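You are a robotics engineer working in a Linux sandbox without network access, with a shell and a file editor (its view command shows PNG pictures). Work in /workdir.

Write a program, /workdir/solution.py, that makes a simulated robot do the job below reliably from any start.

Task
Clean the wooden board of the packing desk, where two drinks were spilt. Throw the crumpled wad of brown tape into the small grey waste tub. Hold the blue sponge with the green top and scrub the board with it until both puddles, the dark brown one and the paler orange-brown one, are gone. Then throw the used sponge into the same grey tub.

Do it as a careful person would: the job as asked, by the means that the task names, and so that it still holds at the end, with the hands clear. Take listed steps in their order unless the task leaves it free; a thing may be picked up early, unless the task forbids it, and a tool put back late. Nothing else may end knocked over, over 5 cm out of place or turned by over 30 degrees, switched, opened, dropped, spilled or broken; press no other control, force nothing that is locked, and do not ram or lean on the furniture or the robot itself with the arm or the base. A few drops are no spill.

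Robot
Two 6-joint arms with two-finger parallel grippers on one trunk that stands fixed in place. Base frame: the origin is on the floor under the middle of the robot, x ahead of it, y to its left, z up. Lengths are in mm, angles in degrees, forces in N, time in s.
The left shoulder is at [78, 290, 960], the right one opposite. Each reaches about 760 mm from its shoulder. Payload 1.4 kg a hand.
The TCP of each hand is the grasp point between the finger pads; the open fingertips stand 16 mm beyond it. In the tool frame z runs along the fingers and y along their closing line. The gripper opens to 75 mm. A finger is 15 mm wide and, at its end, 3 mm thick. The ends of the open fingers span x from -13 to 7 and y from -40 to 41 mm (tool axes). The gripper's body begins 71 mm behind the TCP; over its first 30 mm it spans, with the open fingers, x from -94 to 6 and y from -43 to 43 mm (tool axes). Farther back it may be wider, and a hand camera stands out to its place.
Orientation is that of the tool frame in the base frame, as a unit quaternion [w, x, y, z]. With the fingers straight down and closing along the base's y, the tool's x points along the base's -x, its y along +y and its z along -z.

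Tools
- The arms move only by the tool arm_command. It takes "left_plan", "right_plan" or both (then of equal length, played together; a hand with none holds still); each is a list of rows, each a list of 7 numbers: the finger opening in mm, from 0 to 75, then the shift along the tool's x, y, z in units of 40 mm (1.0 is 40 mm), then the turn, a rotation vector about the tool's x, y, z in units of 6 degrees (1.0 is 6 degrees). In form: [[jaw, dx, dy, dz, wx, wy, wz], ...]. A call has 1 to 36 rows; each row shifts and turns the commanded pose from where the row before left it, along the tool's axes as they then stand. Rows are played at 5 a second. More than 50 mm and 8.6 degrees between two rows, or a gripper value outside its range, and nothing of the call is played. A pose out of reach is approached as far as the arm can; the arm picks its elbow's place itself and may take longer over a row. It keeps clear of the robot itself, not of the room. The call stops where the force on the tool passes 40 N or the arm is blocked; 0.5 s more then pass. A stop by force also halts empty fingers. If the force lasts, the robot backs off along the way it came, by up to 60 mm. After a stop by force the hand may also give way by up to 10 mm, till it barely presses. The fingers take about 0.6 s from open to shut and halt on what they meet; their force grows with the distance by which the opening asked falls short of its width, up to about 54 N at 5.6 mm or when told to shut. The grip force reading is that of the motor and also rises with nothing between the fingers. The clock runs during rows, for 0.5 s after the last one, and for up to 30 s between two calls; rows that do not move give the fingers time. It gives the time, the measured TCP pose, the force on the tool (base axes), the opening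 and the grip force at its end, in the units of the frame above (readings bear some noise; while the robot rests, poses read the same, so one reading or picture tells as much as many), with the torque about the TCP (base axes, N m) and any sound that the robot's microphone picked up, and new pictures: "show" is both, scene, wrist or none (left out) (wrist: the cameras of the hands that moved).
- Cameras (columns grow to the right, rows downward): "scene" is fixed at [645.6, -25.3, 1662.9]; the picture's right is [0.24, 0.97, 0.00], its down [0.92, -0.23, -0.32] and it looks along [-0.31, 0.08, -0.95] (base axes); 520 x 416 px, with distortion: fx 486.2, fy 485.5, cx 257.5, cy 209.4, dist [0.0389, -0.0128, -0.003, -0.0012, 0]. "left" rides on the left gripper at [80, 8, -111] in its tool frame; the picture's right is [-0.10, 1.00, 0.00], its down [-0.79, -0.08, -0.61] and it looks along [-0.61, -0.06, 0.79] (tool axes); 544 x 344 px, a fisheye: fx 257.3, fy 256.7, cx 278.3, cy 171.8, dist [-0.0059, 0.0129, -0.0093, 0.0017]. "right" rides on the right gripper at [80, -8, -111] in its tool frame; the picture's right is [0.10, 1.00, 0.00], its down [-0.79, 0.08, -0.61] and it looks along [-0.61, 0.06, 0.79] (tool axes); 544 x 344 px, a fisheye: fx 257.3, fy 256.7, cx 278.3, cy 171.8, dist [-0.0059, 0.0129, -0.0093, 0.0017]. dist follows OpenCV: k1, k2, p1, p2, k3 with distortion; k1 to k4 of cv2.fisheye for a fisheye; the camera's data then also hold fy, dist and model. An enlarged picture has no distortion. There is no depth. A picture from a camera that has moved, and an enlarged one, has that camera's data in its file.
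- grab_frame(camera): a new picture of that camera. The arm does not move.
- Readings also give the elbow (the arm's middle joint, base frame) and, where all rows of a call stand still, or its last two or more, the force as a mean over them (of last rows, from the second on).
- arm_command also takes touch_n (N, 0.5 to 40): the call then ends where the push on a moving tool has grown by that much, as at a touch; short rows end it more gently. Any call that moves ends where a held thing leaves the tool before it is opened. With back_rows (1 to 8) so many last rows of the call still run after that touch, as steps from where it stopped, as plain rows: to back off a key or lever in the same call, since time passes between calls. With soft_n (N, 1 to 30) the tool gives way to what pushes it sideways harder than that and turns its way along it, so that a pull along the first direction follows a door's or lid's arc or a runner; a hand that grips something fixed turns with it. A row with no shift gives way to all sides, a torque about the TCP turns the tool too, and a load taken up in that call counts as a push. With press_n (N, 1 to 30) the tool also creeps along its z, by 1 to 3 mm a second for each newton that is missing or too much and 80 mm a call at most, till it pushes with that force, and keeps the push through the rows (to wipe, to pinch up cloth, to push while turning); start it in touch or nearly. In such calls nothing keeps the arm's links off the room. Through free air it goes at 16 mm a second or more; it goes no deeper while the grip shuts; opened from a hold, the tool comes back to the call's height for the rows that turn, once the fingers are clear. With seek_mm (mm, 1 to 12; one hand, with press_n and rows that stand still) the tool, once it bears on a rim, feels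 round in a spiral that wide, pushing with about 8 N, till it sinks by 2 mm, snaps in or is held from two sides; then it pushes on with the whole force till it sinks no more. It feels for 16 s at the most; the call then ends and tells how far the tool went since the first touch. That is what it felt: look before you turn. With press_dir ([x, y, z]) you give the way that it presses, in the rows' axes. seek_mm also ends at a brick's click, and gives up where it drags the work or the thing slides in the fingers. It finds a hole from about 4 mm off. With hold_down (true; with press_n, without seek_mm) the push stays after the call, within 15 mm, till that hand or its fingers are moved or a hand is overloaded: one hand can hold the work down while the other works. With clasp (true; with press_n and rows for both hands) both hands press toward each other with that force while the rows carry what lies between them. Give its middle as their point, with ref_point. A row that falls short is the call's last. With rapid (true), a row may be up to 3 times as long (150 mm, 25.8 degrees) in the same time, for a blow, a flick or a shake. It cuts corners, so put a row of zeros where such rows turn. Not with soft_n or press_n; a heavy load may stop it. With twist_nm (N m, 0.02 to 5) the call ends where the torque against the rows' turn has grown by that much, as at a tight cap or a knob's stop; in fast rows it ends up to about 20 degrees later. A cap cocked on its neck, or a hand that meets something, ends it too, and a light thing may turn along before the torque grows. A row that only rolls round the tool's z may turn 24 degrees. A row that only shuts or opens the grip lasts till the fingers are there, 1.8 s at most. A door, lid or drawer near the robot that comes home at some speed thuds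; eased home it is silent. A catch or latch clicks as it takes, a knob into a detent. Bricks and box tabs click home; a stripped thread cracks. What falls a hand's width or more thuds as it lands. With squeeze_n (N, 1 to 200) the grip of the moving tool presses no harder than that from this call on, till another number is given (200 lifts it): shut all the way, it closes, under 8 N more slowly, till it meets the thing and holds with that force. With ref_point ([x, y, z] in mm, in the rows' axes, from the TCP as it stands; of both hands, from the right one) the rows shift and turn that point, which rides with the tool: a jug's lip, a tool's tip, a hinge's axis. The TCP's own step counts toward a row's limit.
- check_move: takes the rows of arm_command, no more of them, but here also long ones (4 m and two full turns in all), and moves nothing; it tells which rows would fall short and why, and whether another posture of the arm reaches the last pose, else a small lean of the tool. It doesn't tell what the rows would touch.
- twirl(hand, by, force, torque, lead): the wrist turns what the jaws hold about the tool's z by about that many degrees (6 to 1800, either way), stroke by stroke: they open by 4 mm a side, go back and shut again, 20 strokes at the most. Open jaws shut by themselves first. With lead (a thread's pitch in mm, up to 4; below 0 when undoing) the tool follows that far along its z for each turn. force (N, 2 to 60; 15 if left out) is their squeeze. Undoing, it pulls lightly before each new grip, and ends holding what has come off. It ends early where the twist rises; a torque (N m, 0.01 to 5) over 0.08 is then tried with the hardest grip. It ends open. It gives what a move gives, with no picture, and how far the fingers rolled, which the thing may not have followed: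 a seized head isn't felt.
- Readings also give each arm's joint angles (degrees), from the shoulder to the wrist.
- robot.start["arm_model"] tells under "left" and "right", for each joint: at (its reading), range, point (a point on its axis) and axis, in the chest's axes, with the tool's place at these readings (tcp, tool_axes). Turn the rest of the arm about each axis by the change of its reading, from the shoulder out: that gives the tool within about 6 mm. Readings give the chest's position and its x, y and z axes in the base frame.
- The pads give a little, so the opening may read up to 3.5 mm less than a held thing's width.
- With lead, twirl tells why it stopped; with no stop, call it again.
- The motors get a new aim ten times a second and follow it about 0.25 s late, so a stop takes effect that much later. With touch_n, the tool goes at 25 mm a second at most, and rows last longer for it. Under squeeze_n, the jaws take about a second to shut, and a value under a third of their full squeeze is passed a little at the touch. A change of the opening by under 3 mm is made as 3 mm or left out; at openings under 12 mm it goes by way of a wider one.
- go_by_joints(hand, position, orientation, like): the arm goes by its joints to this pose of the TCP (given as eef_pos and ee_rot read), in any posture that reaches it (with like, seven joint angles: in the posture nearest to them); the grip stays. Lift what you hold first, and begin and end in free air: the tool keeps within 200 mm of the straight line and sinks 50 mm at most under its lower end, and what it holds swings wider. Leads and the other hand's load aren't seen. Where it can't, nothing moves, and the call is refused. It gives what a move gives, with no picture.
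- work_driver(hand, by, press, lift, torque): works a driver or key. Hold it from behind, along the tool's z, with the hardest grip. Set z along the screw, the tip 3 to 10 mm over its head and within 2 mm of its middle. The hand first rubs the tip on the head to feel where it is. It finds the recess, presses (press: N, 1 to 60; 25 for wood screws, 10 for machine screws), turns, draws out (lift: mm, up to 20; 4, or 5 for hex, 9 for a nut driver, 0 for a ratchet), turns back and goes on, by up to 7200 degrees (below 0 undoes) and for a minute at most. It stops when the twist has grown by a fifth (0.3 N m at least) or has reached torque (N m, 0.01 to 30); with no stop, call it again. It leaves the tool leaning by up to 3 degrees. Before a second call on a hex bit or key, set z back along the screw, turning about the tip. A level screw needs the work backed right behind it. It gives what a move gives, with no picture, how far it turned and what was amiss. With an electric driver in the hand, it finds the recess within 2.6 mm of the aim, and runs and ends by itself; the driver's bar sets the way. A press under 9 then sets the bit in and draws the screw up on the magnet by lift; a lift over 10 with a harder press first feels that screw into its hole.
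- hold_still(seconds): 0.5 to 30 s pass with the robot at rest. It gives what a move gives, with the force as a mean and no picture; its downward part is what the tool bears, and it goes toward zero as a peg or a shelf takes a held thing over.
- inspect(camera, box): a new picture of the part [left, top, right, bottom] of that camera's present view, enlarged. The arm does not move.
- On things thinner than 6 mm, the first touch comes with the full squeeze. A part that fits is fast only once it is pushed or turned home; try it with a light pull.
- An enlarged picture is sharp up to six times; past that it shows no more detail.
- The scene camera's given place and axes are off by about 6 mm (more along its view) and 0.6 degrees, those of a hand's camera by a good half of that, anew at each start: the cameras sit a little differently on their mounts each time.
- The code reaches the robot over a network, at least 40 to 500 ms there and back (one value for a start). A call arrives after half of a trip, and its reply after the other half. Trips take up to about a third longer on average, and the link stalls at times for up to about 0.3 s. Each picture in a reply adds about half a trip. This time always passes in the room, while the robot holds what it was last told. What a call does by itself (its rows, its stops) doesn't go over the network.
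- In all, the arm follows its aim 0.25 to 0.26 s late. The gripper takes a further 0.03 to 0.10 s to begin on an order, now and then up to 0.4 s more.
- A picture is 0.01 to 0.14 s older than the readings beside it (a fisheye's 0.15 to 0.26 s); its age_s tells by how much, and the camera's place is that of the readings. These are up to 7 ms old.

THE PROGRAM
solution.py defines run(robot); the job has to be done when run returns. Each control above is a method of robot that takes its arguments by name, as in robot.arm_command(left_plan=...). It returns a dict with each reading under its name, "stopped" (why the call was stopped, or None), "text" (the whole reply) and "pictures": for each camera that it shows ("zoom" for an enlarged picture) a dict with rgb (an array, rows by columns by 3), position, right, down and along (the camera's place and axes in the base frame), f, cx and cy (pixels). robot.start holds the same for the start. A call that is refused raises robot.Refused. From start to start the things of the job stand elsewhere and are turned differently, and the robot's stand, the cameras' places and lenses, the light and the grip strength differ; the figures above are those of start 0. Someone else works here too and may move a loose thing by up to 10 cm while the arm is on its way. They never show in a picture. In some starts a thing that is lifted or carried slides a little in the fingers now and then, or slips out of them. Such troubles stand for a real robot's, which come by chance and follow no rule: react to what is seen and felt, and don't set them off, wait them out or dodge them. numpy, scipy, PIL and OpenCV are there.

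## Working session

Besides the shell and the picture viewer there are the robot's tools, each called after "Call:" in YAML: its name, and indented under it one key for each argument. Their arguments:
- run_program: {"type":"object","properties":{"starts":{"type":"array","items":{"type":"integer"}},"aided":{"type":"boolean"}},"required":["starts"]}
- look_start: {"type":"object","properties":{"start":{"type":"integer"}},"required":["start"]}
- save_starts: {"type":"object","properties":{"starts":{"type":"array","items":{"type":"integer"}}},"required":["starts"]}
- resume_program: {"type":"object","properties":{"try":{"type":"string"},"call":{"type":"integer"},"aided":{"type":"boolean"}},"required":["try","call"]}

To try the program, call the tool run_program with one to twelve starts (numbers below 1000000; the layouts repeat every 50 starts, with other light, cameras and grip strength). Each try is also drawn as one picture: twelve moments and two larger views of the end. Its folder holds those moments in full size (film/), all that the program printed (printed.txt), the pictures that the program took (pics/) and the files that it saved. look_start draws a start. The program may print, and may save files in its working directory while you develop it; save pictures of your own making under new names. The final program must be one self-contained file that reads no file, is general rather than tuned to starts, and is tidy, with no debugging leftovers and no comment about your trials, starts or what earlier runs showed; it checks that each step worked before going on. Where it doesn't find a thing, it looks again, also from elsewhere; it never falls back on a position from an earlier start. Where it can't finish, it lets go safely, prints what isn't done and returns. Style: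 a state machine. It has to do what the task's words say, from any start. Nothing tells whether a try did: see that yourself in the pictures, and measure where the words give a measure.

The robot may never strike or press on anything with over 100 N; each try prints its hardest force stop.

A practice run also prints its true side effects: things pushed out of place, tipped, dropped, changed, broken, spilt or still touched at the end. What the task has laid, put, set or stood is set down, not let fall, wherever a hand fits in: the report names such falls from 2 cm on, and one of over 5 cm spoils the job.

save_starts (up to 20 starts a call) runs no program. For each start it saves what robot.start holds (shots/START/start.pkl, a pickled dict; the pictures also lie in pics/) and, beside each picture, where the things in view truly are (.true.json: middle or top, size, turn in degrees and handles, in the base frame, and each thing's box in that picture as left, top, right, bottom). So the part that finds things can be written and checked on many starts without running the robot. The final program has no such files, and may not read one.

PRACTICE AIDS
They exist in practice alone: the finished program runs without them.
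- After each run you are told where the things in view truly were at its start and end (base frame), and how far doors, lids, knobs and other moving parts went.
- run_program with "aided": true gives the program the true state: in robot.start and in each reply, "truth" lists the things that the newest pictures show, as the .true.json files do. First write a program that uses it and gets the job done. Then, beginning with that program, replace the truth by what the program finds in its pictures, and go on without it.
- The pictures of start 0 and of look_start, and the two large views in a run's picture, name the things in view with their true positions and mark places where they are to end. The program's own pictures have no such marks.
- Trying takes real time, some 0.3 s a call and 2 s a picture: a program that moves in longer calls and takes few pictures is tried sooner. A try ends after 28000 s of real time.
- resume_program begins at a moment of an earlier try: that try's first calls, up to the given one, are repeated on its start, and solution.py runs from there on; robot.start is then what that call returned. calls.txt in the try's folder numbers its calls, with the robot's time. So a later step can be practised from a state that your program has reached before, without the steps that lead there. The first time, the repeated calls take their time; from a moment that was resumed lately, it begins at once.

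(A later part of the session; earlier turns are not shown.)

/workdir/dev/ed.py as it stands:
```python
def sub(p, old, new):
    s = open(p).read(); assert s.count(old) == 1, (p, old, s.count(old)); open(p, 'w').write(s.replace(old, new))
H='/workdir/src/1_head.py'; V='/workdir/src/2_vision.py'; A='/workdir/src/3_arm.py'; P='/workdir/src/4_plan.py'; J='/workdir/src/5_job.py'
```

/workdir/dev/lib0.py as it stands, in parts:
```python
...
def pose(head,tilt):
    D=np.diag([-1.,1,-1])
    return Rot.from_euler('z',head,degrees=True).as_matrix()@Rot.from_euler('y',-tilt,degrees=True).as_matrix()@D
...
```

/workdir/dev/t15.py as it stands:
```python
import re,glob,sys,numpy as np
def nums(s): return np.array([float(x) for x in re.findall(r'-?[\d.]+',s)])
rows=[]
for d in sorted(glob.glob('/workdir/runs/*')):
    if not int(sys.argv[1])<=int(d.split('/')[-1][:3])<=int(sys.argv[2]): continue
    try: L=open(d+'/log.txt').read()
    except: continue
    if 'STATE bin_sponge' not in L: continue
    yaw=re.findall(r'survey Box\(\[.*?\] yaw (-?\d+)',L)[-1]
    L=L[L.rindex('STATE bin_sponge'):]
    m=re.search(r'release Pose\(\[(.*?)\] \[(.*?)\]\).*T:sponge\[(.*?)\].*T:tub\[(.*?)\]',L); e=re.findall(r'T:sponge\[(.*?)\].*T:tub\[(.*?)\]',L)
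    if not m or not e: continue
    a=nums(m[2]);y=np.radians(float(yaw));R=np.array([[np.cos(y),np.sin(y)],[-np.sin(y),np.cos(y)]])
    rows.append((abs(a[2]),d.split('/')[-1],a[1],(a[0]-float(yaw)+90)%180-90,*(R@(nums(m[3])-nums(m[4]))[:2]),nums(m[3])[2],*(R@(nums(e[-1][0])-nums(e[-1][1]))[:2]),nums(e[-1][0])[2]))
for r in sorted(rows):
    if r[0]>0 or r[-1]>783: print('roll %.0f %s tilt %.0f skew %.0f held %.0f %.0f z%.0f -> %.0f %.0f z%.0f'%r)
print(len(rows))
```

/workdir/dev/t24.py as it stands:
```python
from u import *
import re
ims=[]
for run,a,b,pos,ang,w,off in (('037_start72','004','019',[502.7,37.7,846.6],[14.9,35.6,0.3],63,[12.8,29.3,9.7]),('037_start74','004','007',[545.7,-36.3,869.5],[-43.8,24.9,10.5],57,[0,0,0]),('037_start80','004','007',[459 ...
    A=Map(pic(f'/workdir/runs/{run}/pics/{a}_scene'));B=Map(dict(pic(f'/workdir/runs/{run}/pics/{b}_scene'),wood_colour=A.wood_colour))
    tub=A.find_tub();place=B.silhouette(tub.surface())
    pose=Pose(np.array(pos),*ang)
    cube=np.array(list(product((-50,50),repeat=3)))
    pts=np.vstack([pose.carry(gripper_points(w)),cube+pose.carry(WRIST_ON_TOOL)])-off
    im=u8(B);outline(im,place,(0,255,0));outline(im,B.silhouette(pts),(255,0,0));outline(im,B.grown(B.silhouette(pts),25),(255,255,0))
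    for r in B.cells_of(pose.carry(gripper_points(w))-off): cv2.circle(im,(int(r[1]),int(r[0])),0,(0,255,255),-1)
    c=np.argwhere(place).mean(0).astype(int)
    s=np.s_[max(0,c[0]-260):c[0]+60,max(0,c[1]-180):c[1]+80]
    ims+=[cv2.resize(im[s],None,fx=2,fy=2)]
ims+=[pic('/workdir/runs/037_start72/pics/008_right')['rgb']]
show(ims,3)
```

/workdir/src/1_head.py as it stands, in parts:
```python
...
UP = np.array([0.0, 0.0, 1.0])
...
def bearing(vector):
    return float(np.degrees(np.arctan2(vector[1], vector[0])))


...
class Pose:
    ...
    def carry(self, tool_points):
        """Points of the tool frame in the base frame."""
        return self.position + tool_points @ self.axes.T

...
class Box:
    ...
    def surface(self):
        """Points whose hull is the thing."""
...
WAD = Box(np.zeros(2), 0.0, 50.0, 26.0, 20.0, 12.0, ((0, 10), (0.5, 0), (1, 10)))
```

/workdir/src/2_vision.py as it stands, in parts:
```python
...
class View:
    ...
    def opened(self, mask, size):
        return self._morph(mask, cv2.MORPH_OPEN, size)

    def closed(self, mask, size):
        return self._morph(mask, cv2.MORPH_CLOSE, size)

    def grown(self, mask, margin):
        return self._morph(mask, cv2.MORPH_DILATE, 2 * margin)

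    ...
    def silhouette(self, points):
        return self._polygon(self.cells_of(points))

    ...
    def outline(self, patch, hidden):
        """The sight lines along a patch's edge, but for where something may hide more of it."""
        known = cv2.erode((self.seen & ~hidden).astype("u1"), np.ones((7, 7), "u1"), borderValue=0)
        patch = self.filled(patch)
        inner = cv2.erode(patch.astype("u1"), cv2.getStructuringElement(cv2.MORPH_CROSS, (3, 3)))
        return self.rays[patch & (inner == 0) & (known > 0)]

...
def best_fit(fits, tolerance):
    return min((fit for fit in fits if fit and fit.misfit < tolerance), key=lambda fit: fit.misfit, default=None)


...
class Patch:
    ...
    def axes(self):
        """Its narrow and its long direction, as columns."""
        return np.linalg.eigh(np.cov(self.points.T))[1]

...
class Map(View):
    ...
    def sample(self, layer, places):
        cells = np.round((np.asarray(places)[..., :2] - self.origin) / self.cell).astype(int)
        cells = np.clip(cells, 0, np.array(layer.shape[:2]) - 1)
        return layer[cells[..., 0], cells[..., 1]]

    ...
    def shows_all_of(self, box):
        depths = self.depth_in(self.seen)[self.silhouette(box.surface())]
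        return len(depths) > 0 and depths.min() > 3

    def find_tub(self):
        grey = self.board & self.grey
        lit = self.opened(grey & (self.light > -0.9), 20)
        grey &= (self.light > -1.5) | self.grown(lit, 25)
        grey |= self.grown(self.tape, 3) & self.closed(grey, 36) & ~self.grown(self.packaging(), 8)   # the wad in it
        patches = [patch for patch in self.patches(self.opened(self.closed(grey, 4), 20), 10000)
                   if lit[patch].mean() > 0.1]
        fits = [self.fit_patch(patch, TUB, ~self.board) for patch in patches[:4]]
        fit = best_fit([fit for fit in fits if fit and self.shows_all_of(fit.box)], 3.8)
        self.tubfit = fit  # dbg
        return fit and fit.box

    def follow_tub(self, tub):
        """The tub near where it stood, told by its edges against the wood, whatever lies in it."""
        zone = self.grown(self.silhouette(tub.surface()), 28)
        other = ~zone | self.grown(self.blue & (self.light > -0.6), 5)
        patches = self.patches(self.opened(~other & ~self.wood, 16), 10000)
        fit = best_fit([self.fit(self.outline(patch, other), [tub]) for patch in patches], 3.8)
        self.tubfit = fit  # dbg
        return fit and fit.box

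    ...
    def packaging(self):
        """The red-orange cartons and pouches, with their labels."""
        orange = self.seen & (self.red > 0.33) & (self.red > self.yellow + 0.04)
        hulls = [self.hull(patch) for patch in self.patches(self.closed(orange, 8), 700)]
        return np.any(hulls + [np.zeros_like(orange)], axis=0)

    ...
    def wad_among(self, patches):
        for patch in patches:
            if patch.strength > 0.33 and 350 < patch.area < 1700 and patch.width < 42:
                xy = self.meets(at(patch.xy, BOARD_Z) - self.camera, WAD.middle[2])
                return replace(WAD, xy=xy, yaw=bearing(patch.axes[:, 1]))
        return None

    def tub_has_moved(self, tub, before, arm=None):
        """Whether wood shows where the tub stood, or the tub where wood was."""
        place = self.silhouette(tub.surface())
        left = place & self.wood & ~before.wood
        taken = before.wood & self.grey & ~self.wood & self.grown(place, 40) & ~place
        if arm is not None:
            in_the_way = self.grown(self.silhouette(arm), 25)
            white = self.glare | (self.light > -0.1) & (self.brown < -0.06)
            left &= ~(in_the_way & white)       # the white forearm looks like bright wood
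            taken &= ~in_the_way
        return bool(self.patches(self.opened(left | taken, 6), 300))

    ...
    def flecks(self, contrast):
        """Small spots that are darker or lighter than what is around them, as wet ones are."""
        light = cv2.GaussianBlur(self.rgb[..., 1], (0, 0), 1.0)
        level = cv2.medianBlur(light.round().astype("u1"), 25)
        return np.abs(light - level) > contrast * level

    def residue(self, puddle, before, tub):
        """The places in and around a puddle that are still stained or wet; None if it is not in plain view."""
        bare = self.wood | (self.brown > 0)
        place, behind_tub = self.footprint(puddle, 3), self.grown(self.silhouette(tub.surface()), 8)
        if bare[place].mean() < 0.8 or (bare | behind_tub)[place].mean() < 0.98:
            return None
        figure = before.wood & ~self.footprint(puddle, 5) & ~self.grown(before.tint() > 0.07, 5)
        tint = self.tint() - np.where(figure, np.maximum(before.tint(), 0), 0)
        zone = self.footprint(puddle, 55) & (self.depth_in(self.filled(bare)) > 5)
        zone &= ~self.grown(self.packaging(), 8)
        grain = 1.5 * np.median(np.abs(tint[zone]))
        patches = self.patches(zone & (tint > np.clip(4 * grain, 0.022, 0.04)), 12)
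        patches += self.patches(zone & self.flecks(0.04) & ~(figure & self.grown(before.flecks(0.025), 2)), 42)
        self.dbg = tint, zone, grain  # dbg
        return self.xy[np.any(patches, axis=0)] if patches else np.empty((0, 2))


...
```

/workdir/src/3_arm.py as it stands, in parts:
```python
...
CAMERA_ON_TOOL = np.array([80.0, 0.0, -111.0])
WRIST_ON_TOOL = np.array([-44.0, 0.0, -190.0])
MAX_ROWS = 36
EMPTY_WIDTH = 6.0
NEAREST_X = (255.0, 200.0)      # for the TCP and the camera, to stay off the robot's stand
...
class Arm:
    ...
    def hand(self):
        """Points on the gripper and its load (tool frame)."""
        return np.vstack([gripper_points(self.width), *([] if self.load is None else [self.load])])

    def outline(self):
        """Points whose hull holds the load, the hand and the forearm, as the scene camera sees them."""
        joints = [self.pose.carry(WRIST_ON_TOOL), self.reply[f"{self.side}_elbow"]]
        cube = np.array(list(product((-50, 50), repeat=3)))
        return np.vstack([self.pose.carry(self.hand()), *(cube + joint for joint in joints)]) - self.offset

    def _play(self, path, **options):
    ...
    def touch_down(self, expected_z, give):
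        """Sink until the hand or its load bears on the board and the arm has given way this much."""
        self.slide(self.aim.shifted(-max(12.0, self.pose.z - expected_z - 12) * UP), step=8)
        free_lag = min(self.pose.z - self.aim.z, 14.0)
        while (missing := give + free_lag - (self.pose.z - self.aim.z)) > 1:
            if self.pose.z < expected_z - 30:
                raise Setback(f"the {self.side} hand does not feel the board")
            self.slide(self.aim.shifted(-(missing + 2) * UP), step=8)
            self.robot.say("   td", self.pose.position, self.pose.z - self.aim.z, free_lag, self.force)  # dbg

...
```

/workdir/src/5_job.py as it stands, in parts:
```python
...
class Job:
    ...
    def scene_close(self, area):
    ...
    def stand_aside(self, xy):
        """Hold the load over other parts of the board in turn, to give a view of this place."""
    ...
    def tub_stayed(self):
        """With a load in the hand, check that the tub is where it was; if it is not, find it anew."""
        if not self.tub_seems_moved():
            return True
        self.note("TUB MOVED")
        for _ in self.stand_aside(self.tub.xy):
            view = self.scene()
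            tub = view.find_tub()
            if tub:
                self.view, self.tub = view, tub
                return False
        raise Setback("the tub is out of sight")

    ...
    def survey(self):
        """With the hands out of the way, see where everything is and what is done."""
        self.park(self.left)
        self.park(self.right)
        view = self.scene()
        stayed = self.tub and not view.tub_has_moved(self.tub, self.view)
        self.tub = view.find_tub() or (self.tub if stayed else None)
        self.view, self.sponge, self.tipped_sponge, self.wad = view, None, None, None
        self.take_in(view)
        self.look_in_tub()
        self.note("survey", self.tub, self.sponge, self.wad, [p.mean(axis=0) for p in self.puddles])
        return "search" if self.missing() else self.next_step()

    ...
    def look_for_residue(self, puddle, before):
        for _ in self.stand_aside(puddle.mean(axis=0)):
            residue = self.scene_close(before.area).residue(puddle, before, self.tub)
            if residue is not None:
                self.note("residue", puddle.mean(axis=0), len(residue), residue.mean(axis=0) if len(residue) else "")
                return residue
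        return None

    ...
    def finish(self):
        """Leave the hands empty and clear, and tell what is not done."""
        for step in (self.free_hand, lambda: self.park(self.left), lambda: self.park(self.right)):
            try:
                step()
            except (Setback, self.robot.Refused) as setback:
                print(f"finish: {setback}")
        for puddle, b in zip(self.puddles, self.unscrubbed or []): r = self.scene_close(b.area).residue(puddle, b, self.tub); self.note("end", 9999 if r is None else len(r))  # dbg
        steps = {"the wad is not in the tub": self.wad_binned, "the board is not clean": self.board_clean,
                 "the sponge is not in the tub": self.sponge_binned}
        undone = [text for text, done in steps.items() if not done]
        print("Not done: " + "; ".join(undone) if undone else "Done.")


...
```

View /workdir/view/a.png

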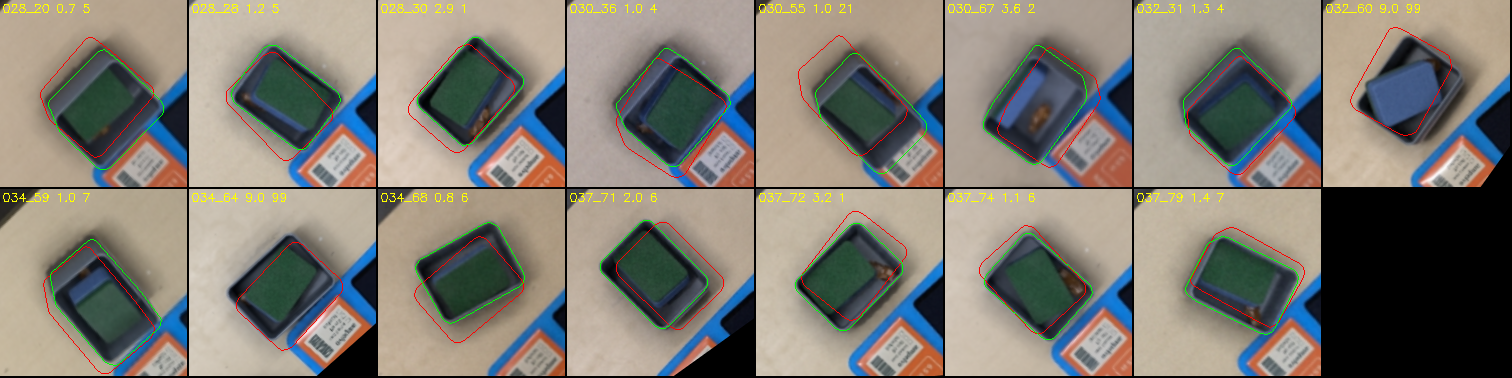

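```bash
cd /workdir/dev; cat > e51.py <<'E'
from ed import *
sub(V,"""        self.tubfit = fit  # dbg
        return fit and fit.box

    def find_sponge(self):""","""        if fit:
            return fit.box
        return tub if self.wood[self.silhouette(tub.surface())].mean() < 0.1 else None

    def find_sponge(self):""")
sub(V,"""        other = ~zone | self.grown(self.blue & (self.light > -0.6), 5)
        patches = self.patches(self.opened(~other & ~self.wood, 16), 10000)
        fit = best_fit([self.fit(self.outline(patch, other), [tub]) for patch in patches], 3.8)
""","""        mat = self.grown(self.blue & (self.light > -0.6), 5)
        patches = self.patches(self.opened(zone & ~mat & ~self.wood, 16), 10000)
        fit = best_fit([self.fit(self.outline(patch, mat | ~zone), [tub]) for patch in patches], 3.8)
""")
sub(V,"""        grey |= self.grown(self.tape, 3) & self.closed(grey, 36) & ~self.grown(self.packaging(), 8)   # the wad in it
        patches = [patch for patch in self.patches(self.opened(self.closed(grey, 4), 20), 10000)
""","""        wad_in_it = self.grown(self.tape, 3) & self.closed(grey, 36) & ~self.grown(self.packaging(), 8)
        patches = [patch for patch in self.patches(self.opened(self.closed(grey | wad_in_it, 4), 20), 10000)
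""")
sub(V,"""                return replace(WAD, xy=xy, yaw=bearing(patch.axes[:, 1]))
""","""                wad = replace(WAD, xy=xy, yaw=bearing(patch.axes[:, 1]))
                if self.shows_all_of(wad):
                    return wad
""")
sub(V,"def residue(self, puddle, before, tub):","def residue(self, puddle, before, tub, least_area):")
sub(V,"0.022, 0.04)), 12)","0.022, 0.04)), least_area)")
sub(V,"before.flecks(0.025), 2)), 42)","before.flecks(0.025), 2)), 30 + least_area)")
sub(J,"""        for _ in self.stand_aside(puddle.mean(axis=0)):
            residue = self.scene_close(before.area).residue(puddle, before, self.tub)
""","""        least_area = 12 * self.attempts["check_board"]      # specks that outlast scrubbing are the wood's own
        for _ in self.stand_aside(puddle.mean(axis=0)):
            residue = self.scene_close(before.area).residue(puddle, before, self.tub, least_area)
""")
sub(J,"residue(puddle, b, self.tub);","residue(puddle, b, self.tub, 12);")
sub(J,"""        stayed = self.tub and not view.tub_has_moved(self.tub, self.view)
        self.tub = view.find_tub() or (self.tub if stayed else None)
""","""        self.tub = view.find_tub() or self.tub and view.follow_tub(self.tub)
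""")
sub(V,"""    def tub_has_moved(self, tub, before, arm=None):
        \"\"\"Whether wood shows where the tub stood, or the tub where wood was.\"\"\"
        place = self.silhouette(tub.surface())
        left = place & self.wood & ~before.wood
        taken = before.wood & self.grey & ~self.wood & self.grown(place, 40) & ~place
        if arm is not None:
            in_the_way = self.grown(self.silhouette(arm), 25)
            white = self.glare | (self.light > -0.1) & (self.brown < -0.06)
            left &= ~(in_the_way & white)       # the white forearm looks like bright wood
            taken &= ~in_the_way
        return""","""    def tub_has_moved(self, tub, before, arm):
        \"\"\"Whether wood shows where the tub stood, or the tub where wood was.\"\"\"
        place, in_the_way = self.silhouette(tub.surface()), self.grown(self.silhouette(arm), 25)
        white_forearm = in_the_way & (self.glare | (self.light > -0.1) & (self.brown < -0.06))
        left = place & self.wood & ~before.wood & ~white_forearm
        taken = before.wood & self.grey & ~self.wood & self.grown(place, 40) & ~place & ~in_the_way
        return""")
sub(J,"""            tub = view.find_tub()
            if tub:
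""","""            tub = view.find_tub()
            if tub and not view.sample(view.silhouette(self.arm.outline()), tub.xy):
""")
sub(A,"""WRIST_ON_TOOL = np.array([-44.0, 0.0, -190.0])
""","""WRIST_ON_TOOL = np.array([-44.0, 0.0, -190.0])
HOUSING_ON_TOOL = np.array(list(product((0.0, -105.0), (-80.0, 80.0), (-100.0, -170.0))))
""")
sub(A,"""        return np.vstack([self.pose.carry(self.hand()), *(cube + joint for joint in joints)]) - self.offset
""","""        hand = self.pose.carry(np.vstack([self.hand(), HOUSING_ON_TOOL]))
        return np.vstack([hand, *(cube + joint for joint in joints)]) - self.offset
""")
sub(A,"self.pose.z - expected_z - 12) * UP), step=8)","self.pose.z - expected_z - 12) * UP), step=5)")
sub(A,"-(missing + 2) * UP), step=8)","-(missing + 2) * UP), step=4)")
E
python3 e51.py; sed -i 's/pts=np.vstack(\[pose.carry(gripper_points(w)),/pts=np.vstack([pose.carry(gripper_points(w)),pose.carry(HOUSING_ON_TOOL),/; /^ims+=\[pic/d' t24.py; python3 t24.py; python3 t15.py 28 37 | tail -70 | cut -c1-170
```

```text
roll 0 034_start59 tilt 55 skew 1 held 3 1 z840 -> 12 -1 z784
roll 12 028_start18 tilt 46 skew -5 held -1 1 z843 -> 3 4 z781
roll 12 028_start30 tilt 46 skew 4 held -3 -3 z846 -> 1 -7 z778
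roll 12 028_start34 tilt 54 skew 3 held -1 -5 z849 -> 5 -8 z781
roll 12 032_start25 tilt 46 skew 8 held -5 1 z844 -> -10 -4 z781
roll 12 032_start51 tilt 46 skew 1 held -5 0 z851 -> 9 11 z785
roll 12 037_start74 tilt 54 skew -1 held -6 -3 z852 -> 3 -0 z770
roll 12 037_start75 tilt 47 skew 6 held 5 -11 z844 -> -2 -8 z770
roll 12 037_start79 tilt 54 skew -2 held -6 3 z850 -> -8 10 z779
roll 12 037_start80 tilt 46 skew 4 held 3 -14 z842 -> 7 2 z783
roll 24 028_start20 tilt 54 skew 3 held -3 -1 z859 -> 4 -9 z776
roll 24 028_start27 tilt 46 skew 2 held -4 -1 z846 -> 2 -6 z781
roll 24 030_start18 tilt 46 skew -1 held 2 -4 z848 -> 4 6 z778
roll 24 030_start38 tilt 46 skew 1 held -4 -1 z845 -> -4 -5 z781
roll 24 032_start24 tilt 54 skew -2 held 1 1 z853 -> 1 -0 z782
roll 24 034_start60 tilt 46 skew -1 held -2 3 z852 -> -9 -7 z778
roll 24 034_start62 tilt 54 skew 7 held -2 -2 z852 -> -4 -4 z779
roll 24 034_start66 tilt 46 skew 1 held 2 -1 z852 -> -10 -4 z779
roll 24 034_start68 tilt 46 skew -1 held 6 3 z849 -> 3 9 z782
roll 24 034_start69 tilt 54 skew 6 held -2 -1 z858 -> 2 -7 z777
roll 24 034_start70 tilt 62 skew 7 held -1 -1 z865 -> -6 -7 z778
roll 24 037_start72 tilt 54 skew 8 held 0 1 z857 -> 8 -13 z775
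roll 24 037_start76 tilt 46 skew 1 held -2 -9 z847 -> -1 -8 z770
roll 24 037_start77 tilt 46 skew 5 held -0 4 z849 -> -0 10 z782
roll 36 032_start22 tilt 46 skew -0 held -3 2 z855 -> -5 -1 z783
roll 36 034_start58 tilt 62 skew 13 held -1 3 z861 -> 2 6 z782
roll 36 034_start64 tilt 46 skew 3 held 1 -4 z851 -> 0 -1 z780
roll 48 028_start16 tilt 46 skew -1 held -4 5 z854 -> -0 3 z781
roll 48 028_start19 tilt 47 skew 1 held -2 2 z858 -> -4 -1 z778
roll 48 030_start36 tilt 45 skew -1 held 1 1 z858 -> -3 14 z781
roll 48 030_start54 tilt 46 skew -2 held -4 3 z857 -> 13 -25 z786
roll 48 030_start56 tilt 47 skew 2 held -4 0 z855 -> -4 -1 z778
roll 48 030_start58 tilt 46 skew 1 held -2 4 z855 -> -14 10 z780
roll 48 030_start67 tilt 46 skew 1 held 2 -1 z858 -> -5 -31 z786
roll 48 032_start31 tilt 46 skew -1 held -2 2 z853 -> 5 13 z780
roll 48 032_start60 tilt 46 skew 2 held 1 11 z854 -> 7 -5 z796
roll 48 037_start81 tilt 46 skew 1 held -0 1 z853 -> -11 7 z780
57
```

View /workdir/view/a.png

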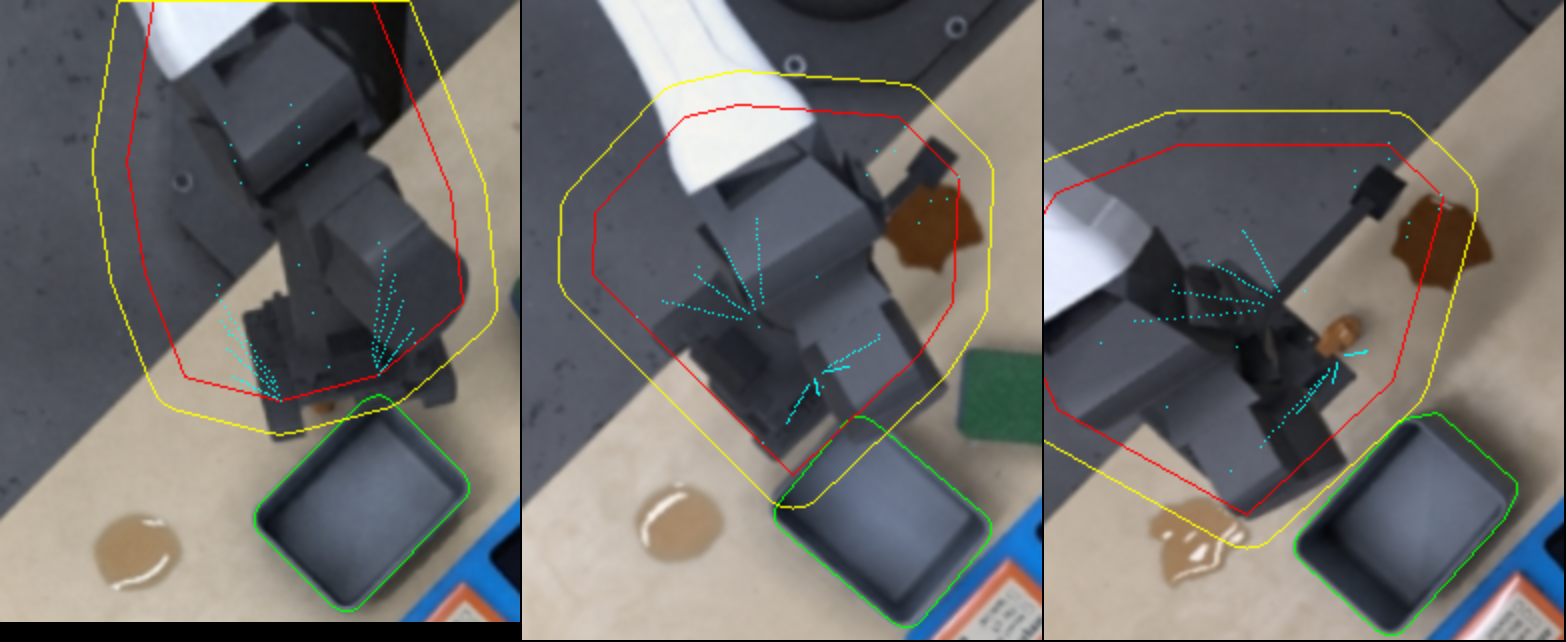

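```bash
cd /workdir/dev; sed -i 's/product((0.0, -105.0), (-80.0, 80.0), (-100.0, -170.0))/product((0.0, -140.0), (-75.0, 75.0), (-90.0, -160.0))/' ../src/3_arm.py; python3 t24.py; sh build.sh; cp -r ../src src_v8
```

```text
(no output)
```

View /workdir/view/a.png

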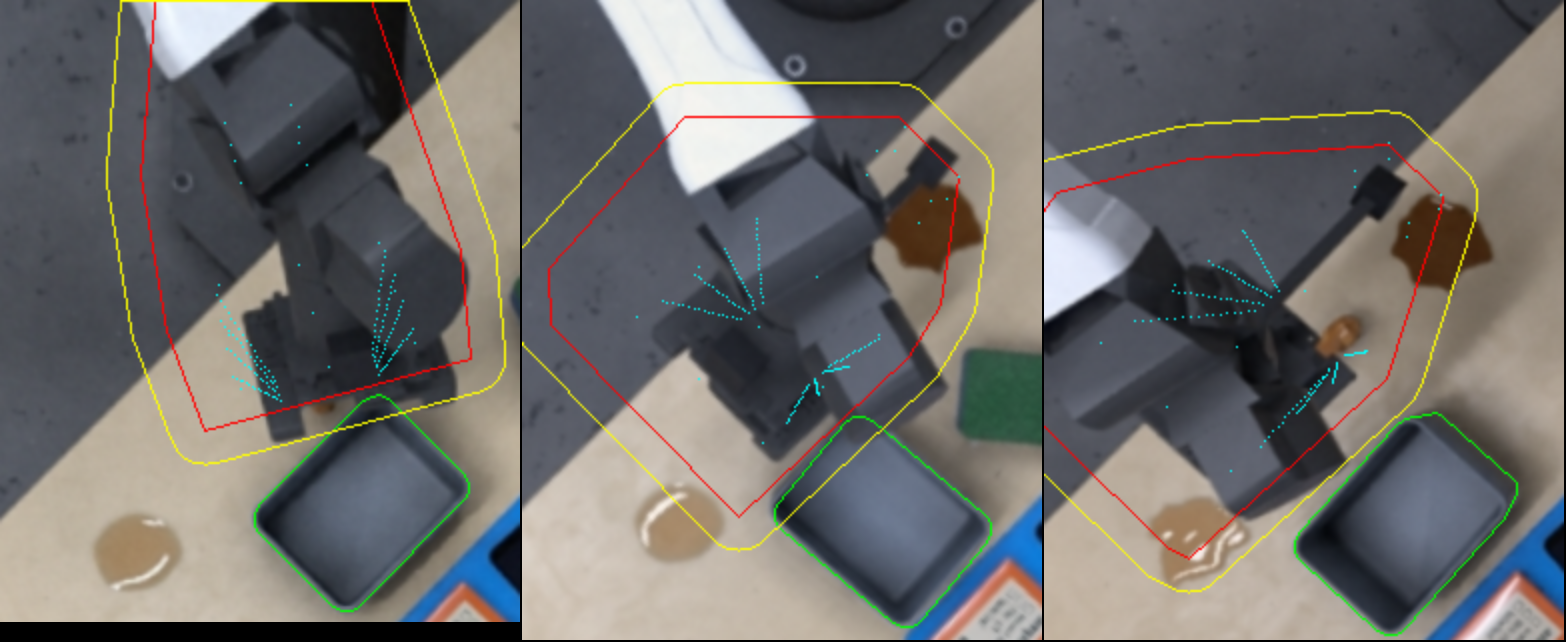

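```bash
cd /workdir/dev; sed -i 's/product((0.0, -140.0), (-75.0, 75.0), (-90.0, -160.0))/product((0.0, -115.0), (-110.0, 110.0), (-90.0, -160.0))/' ../src/3_arm.py; sh build.sh
```

```text
(no output)
```

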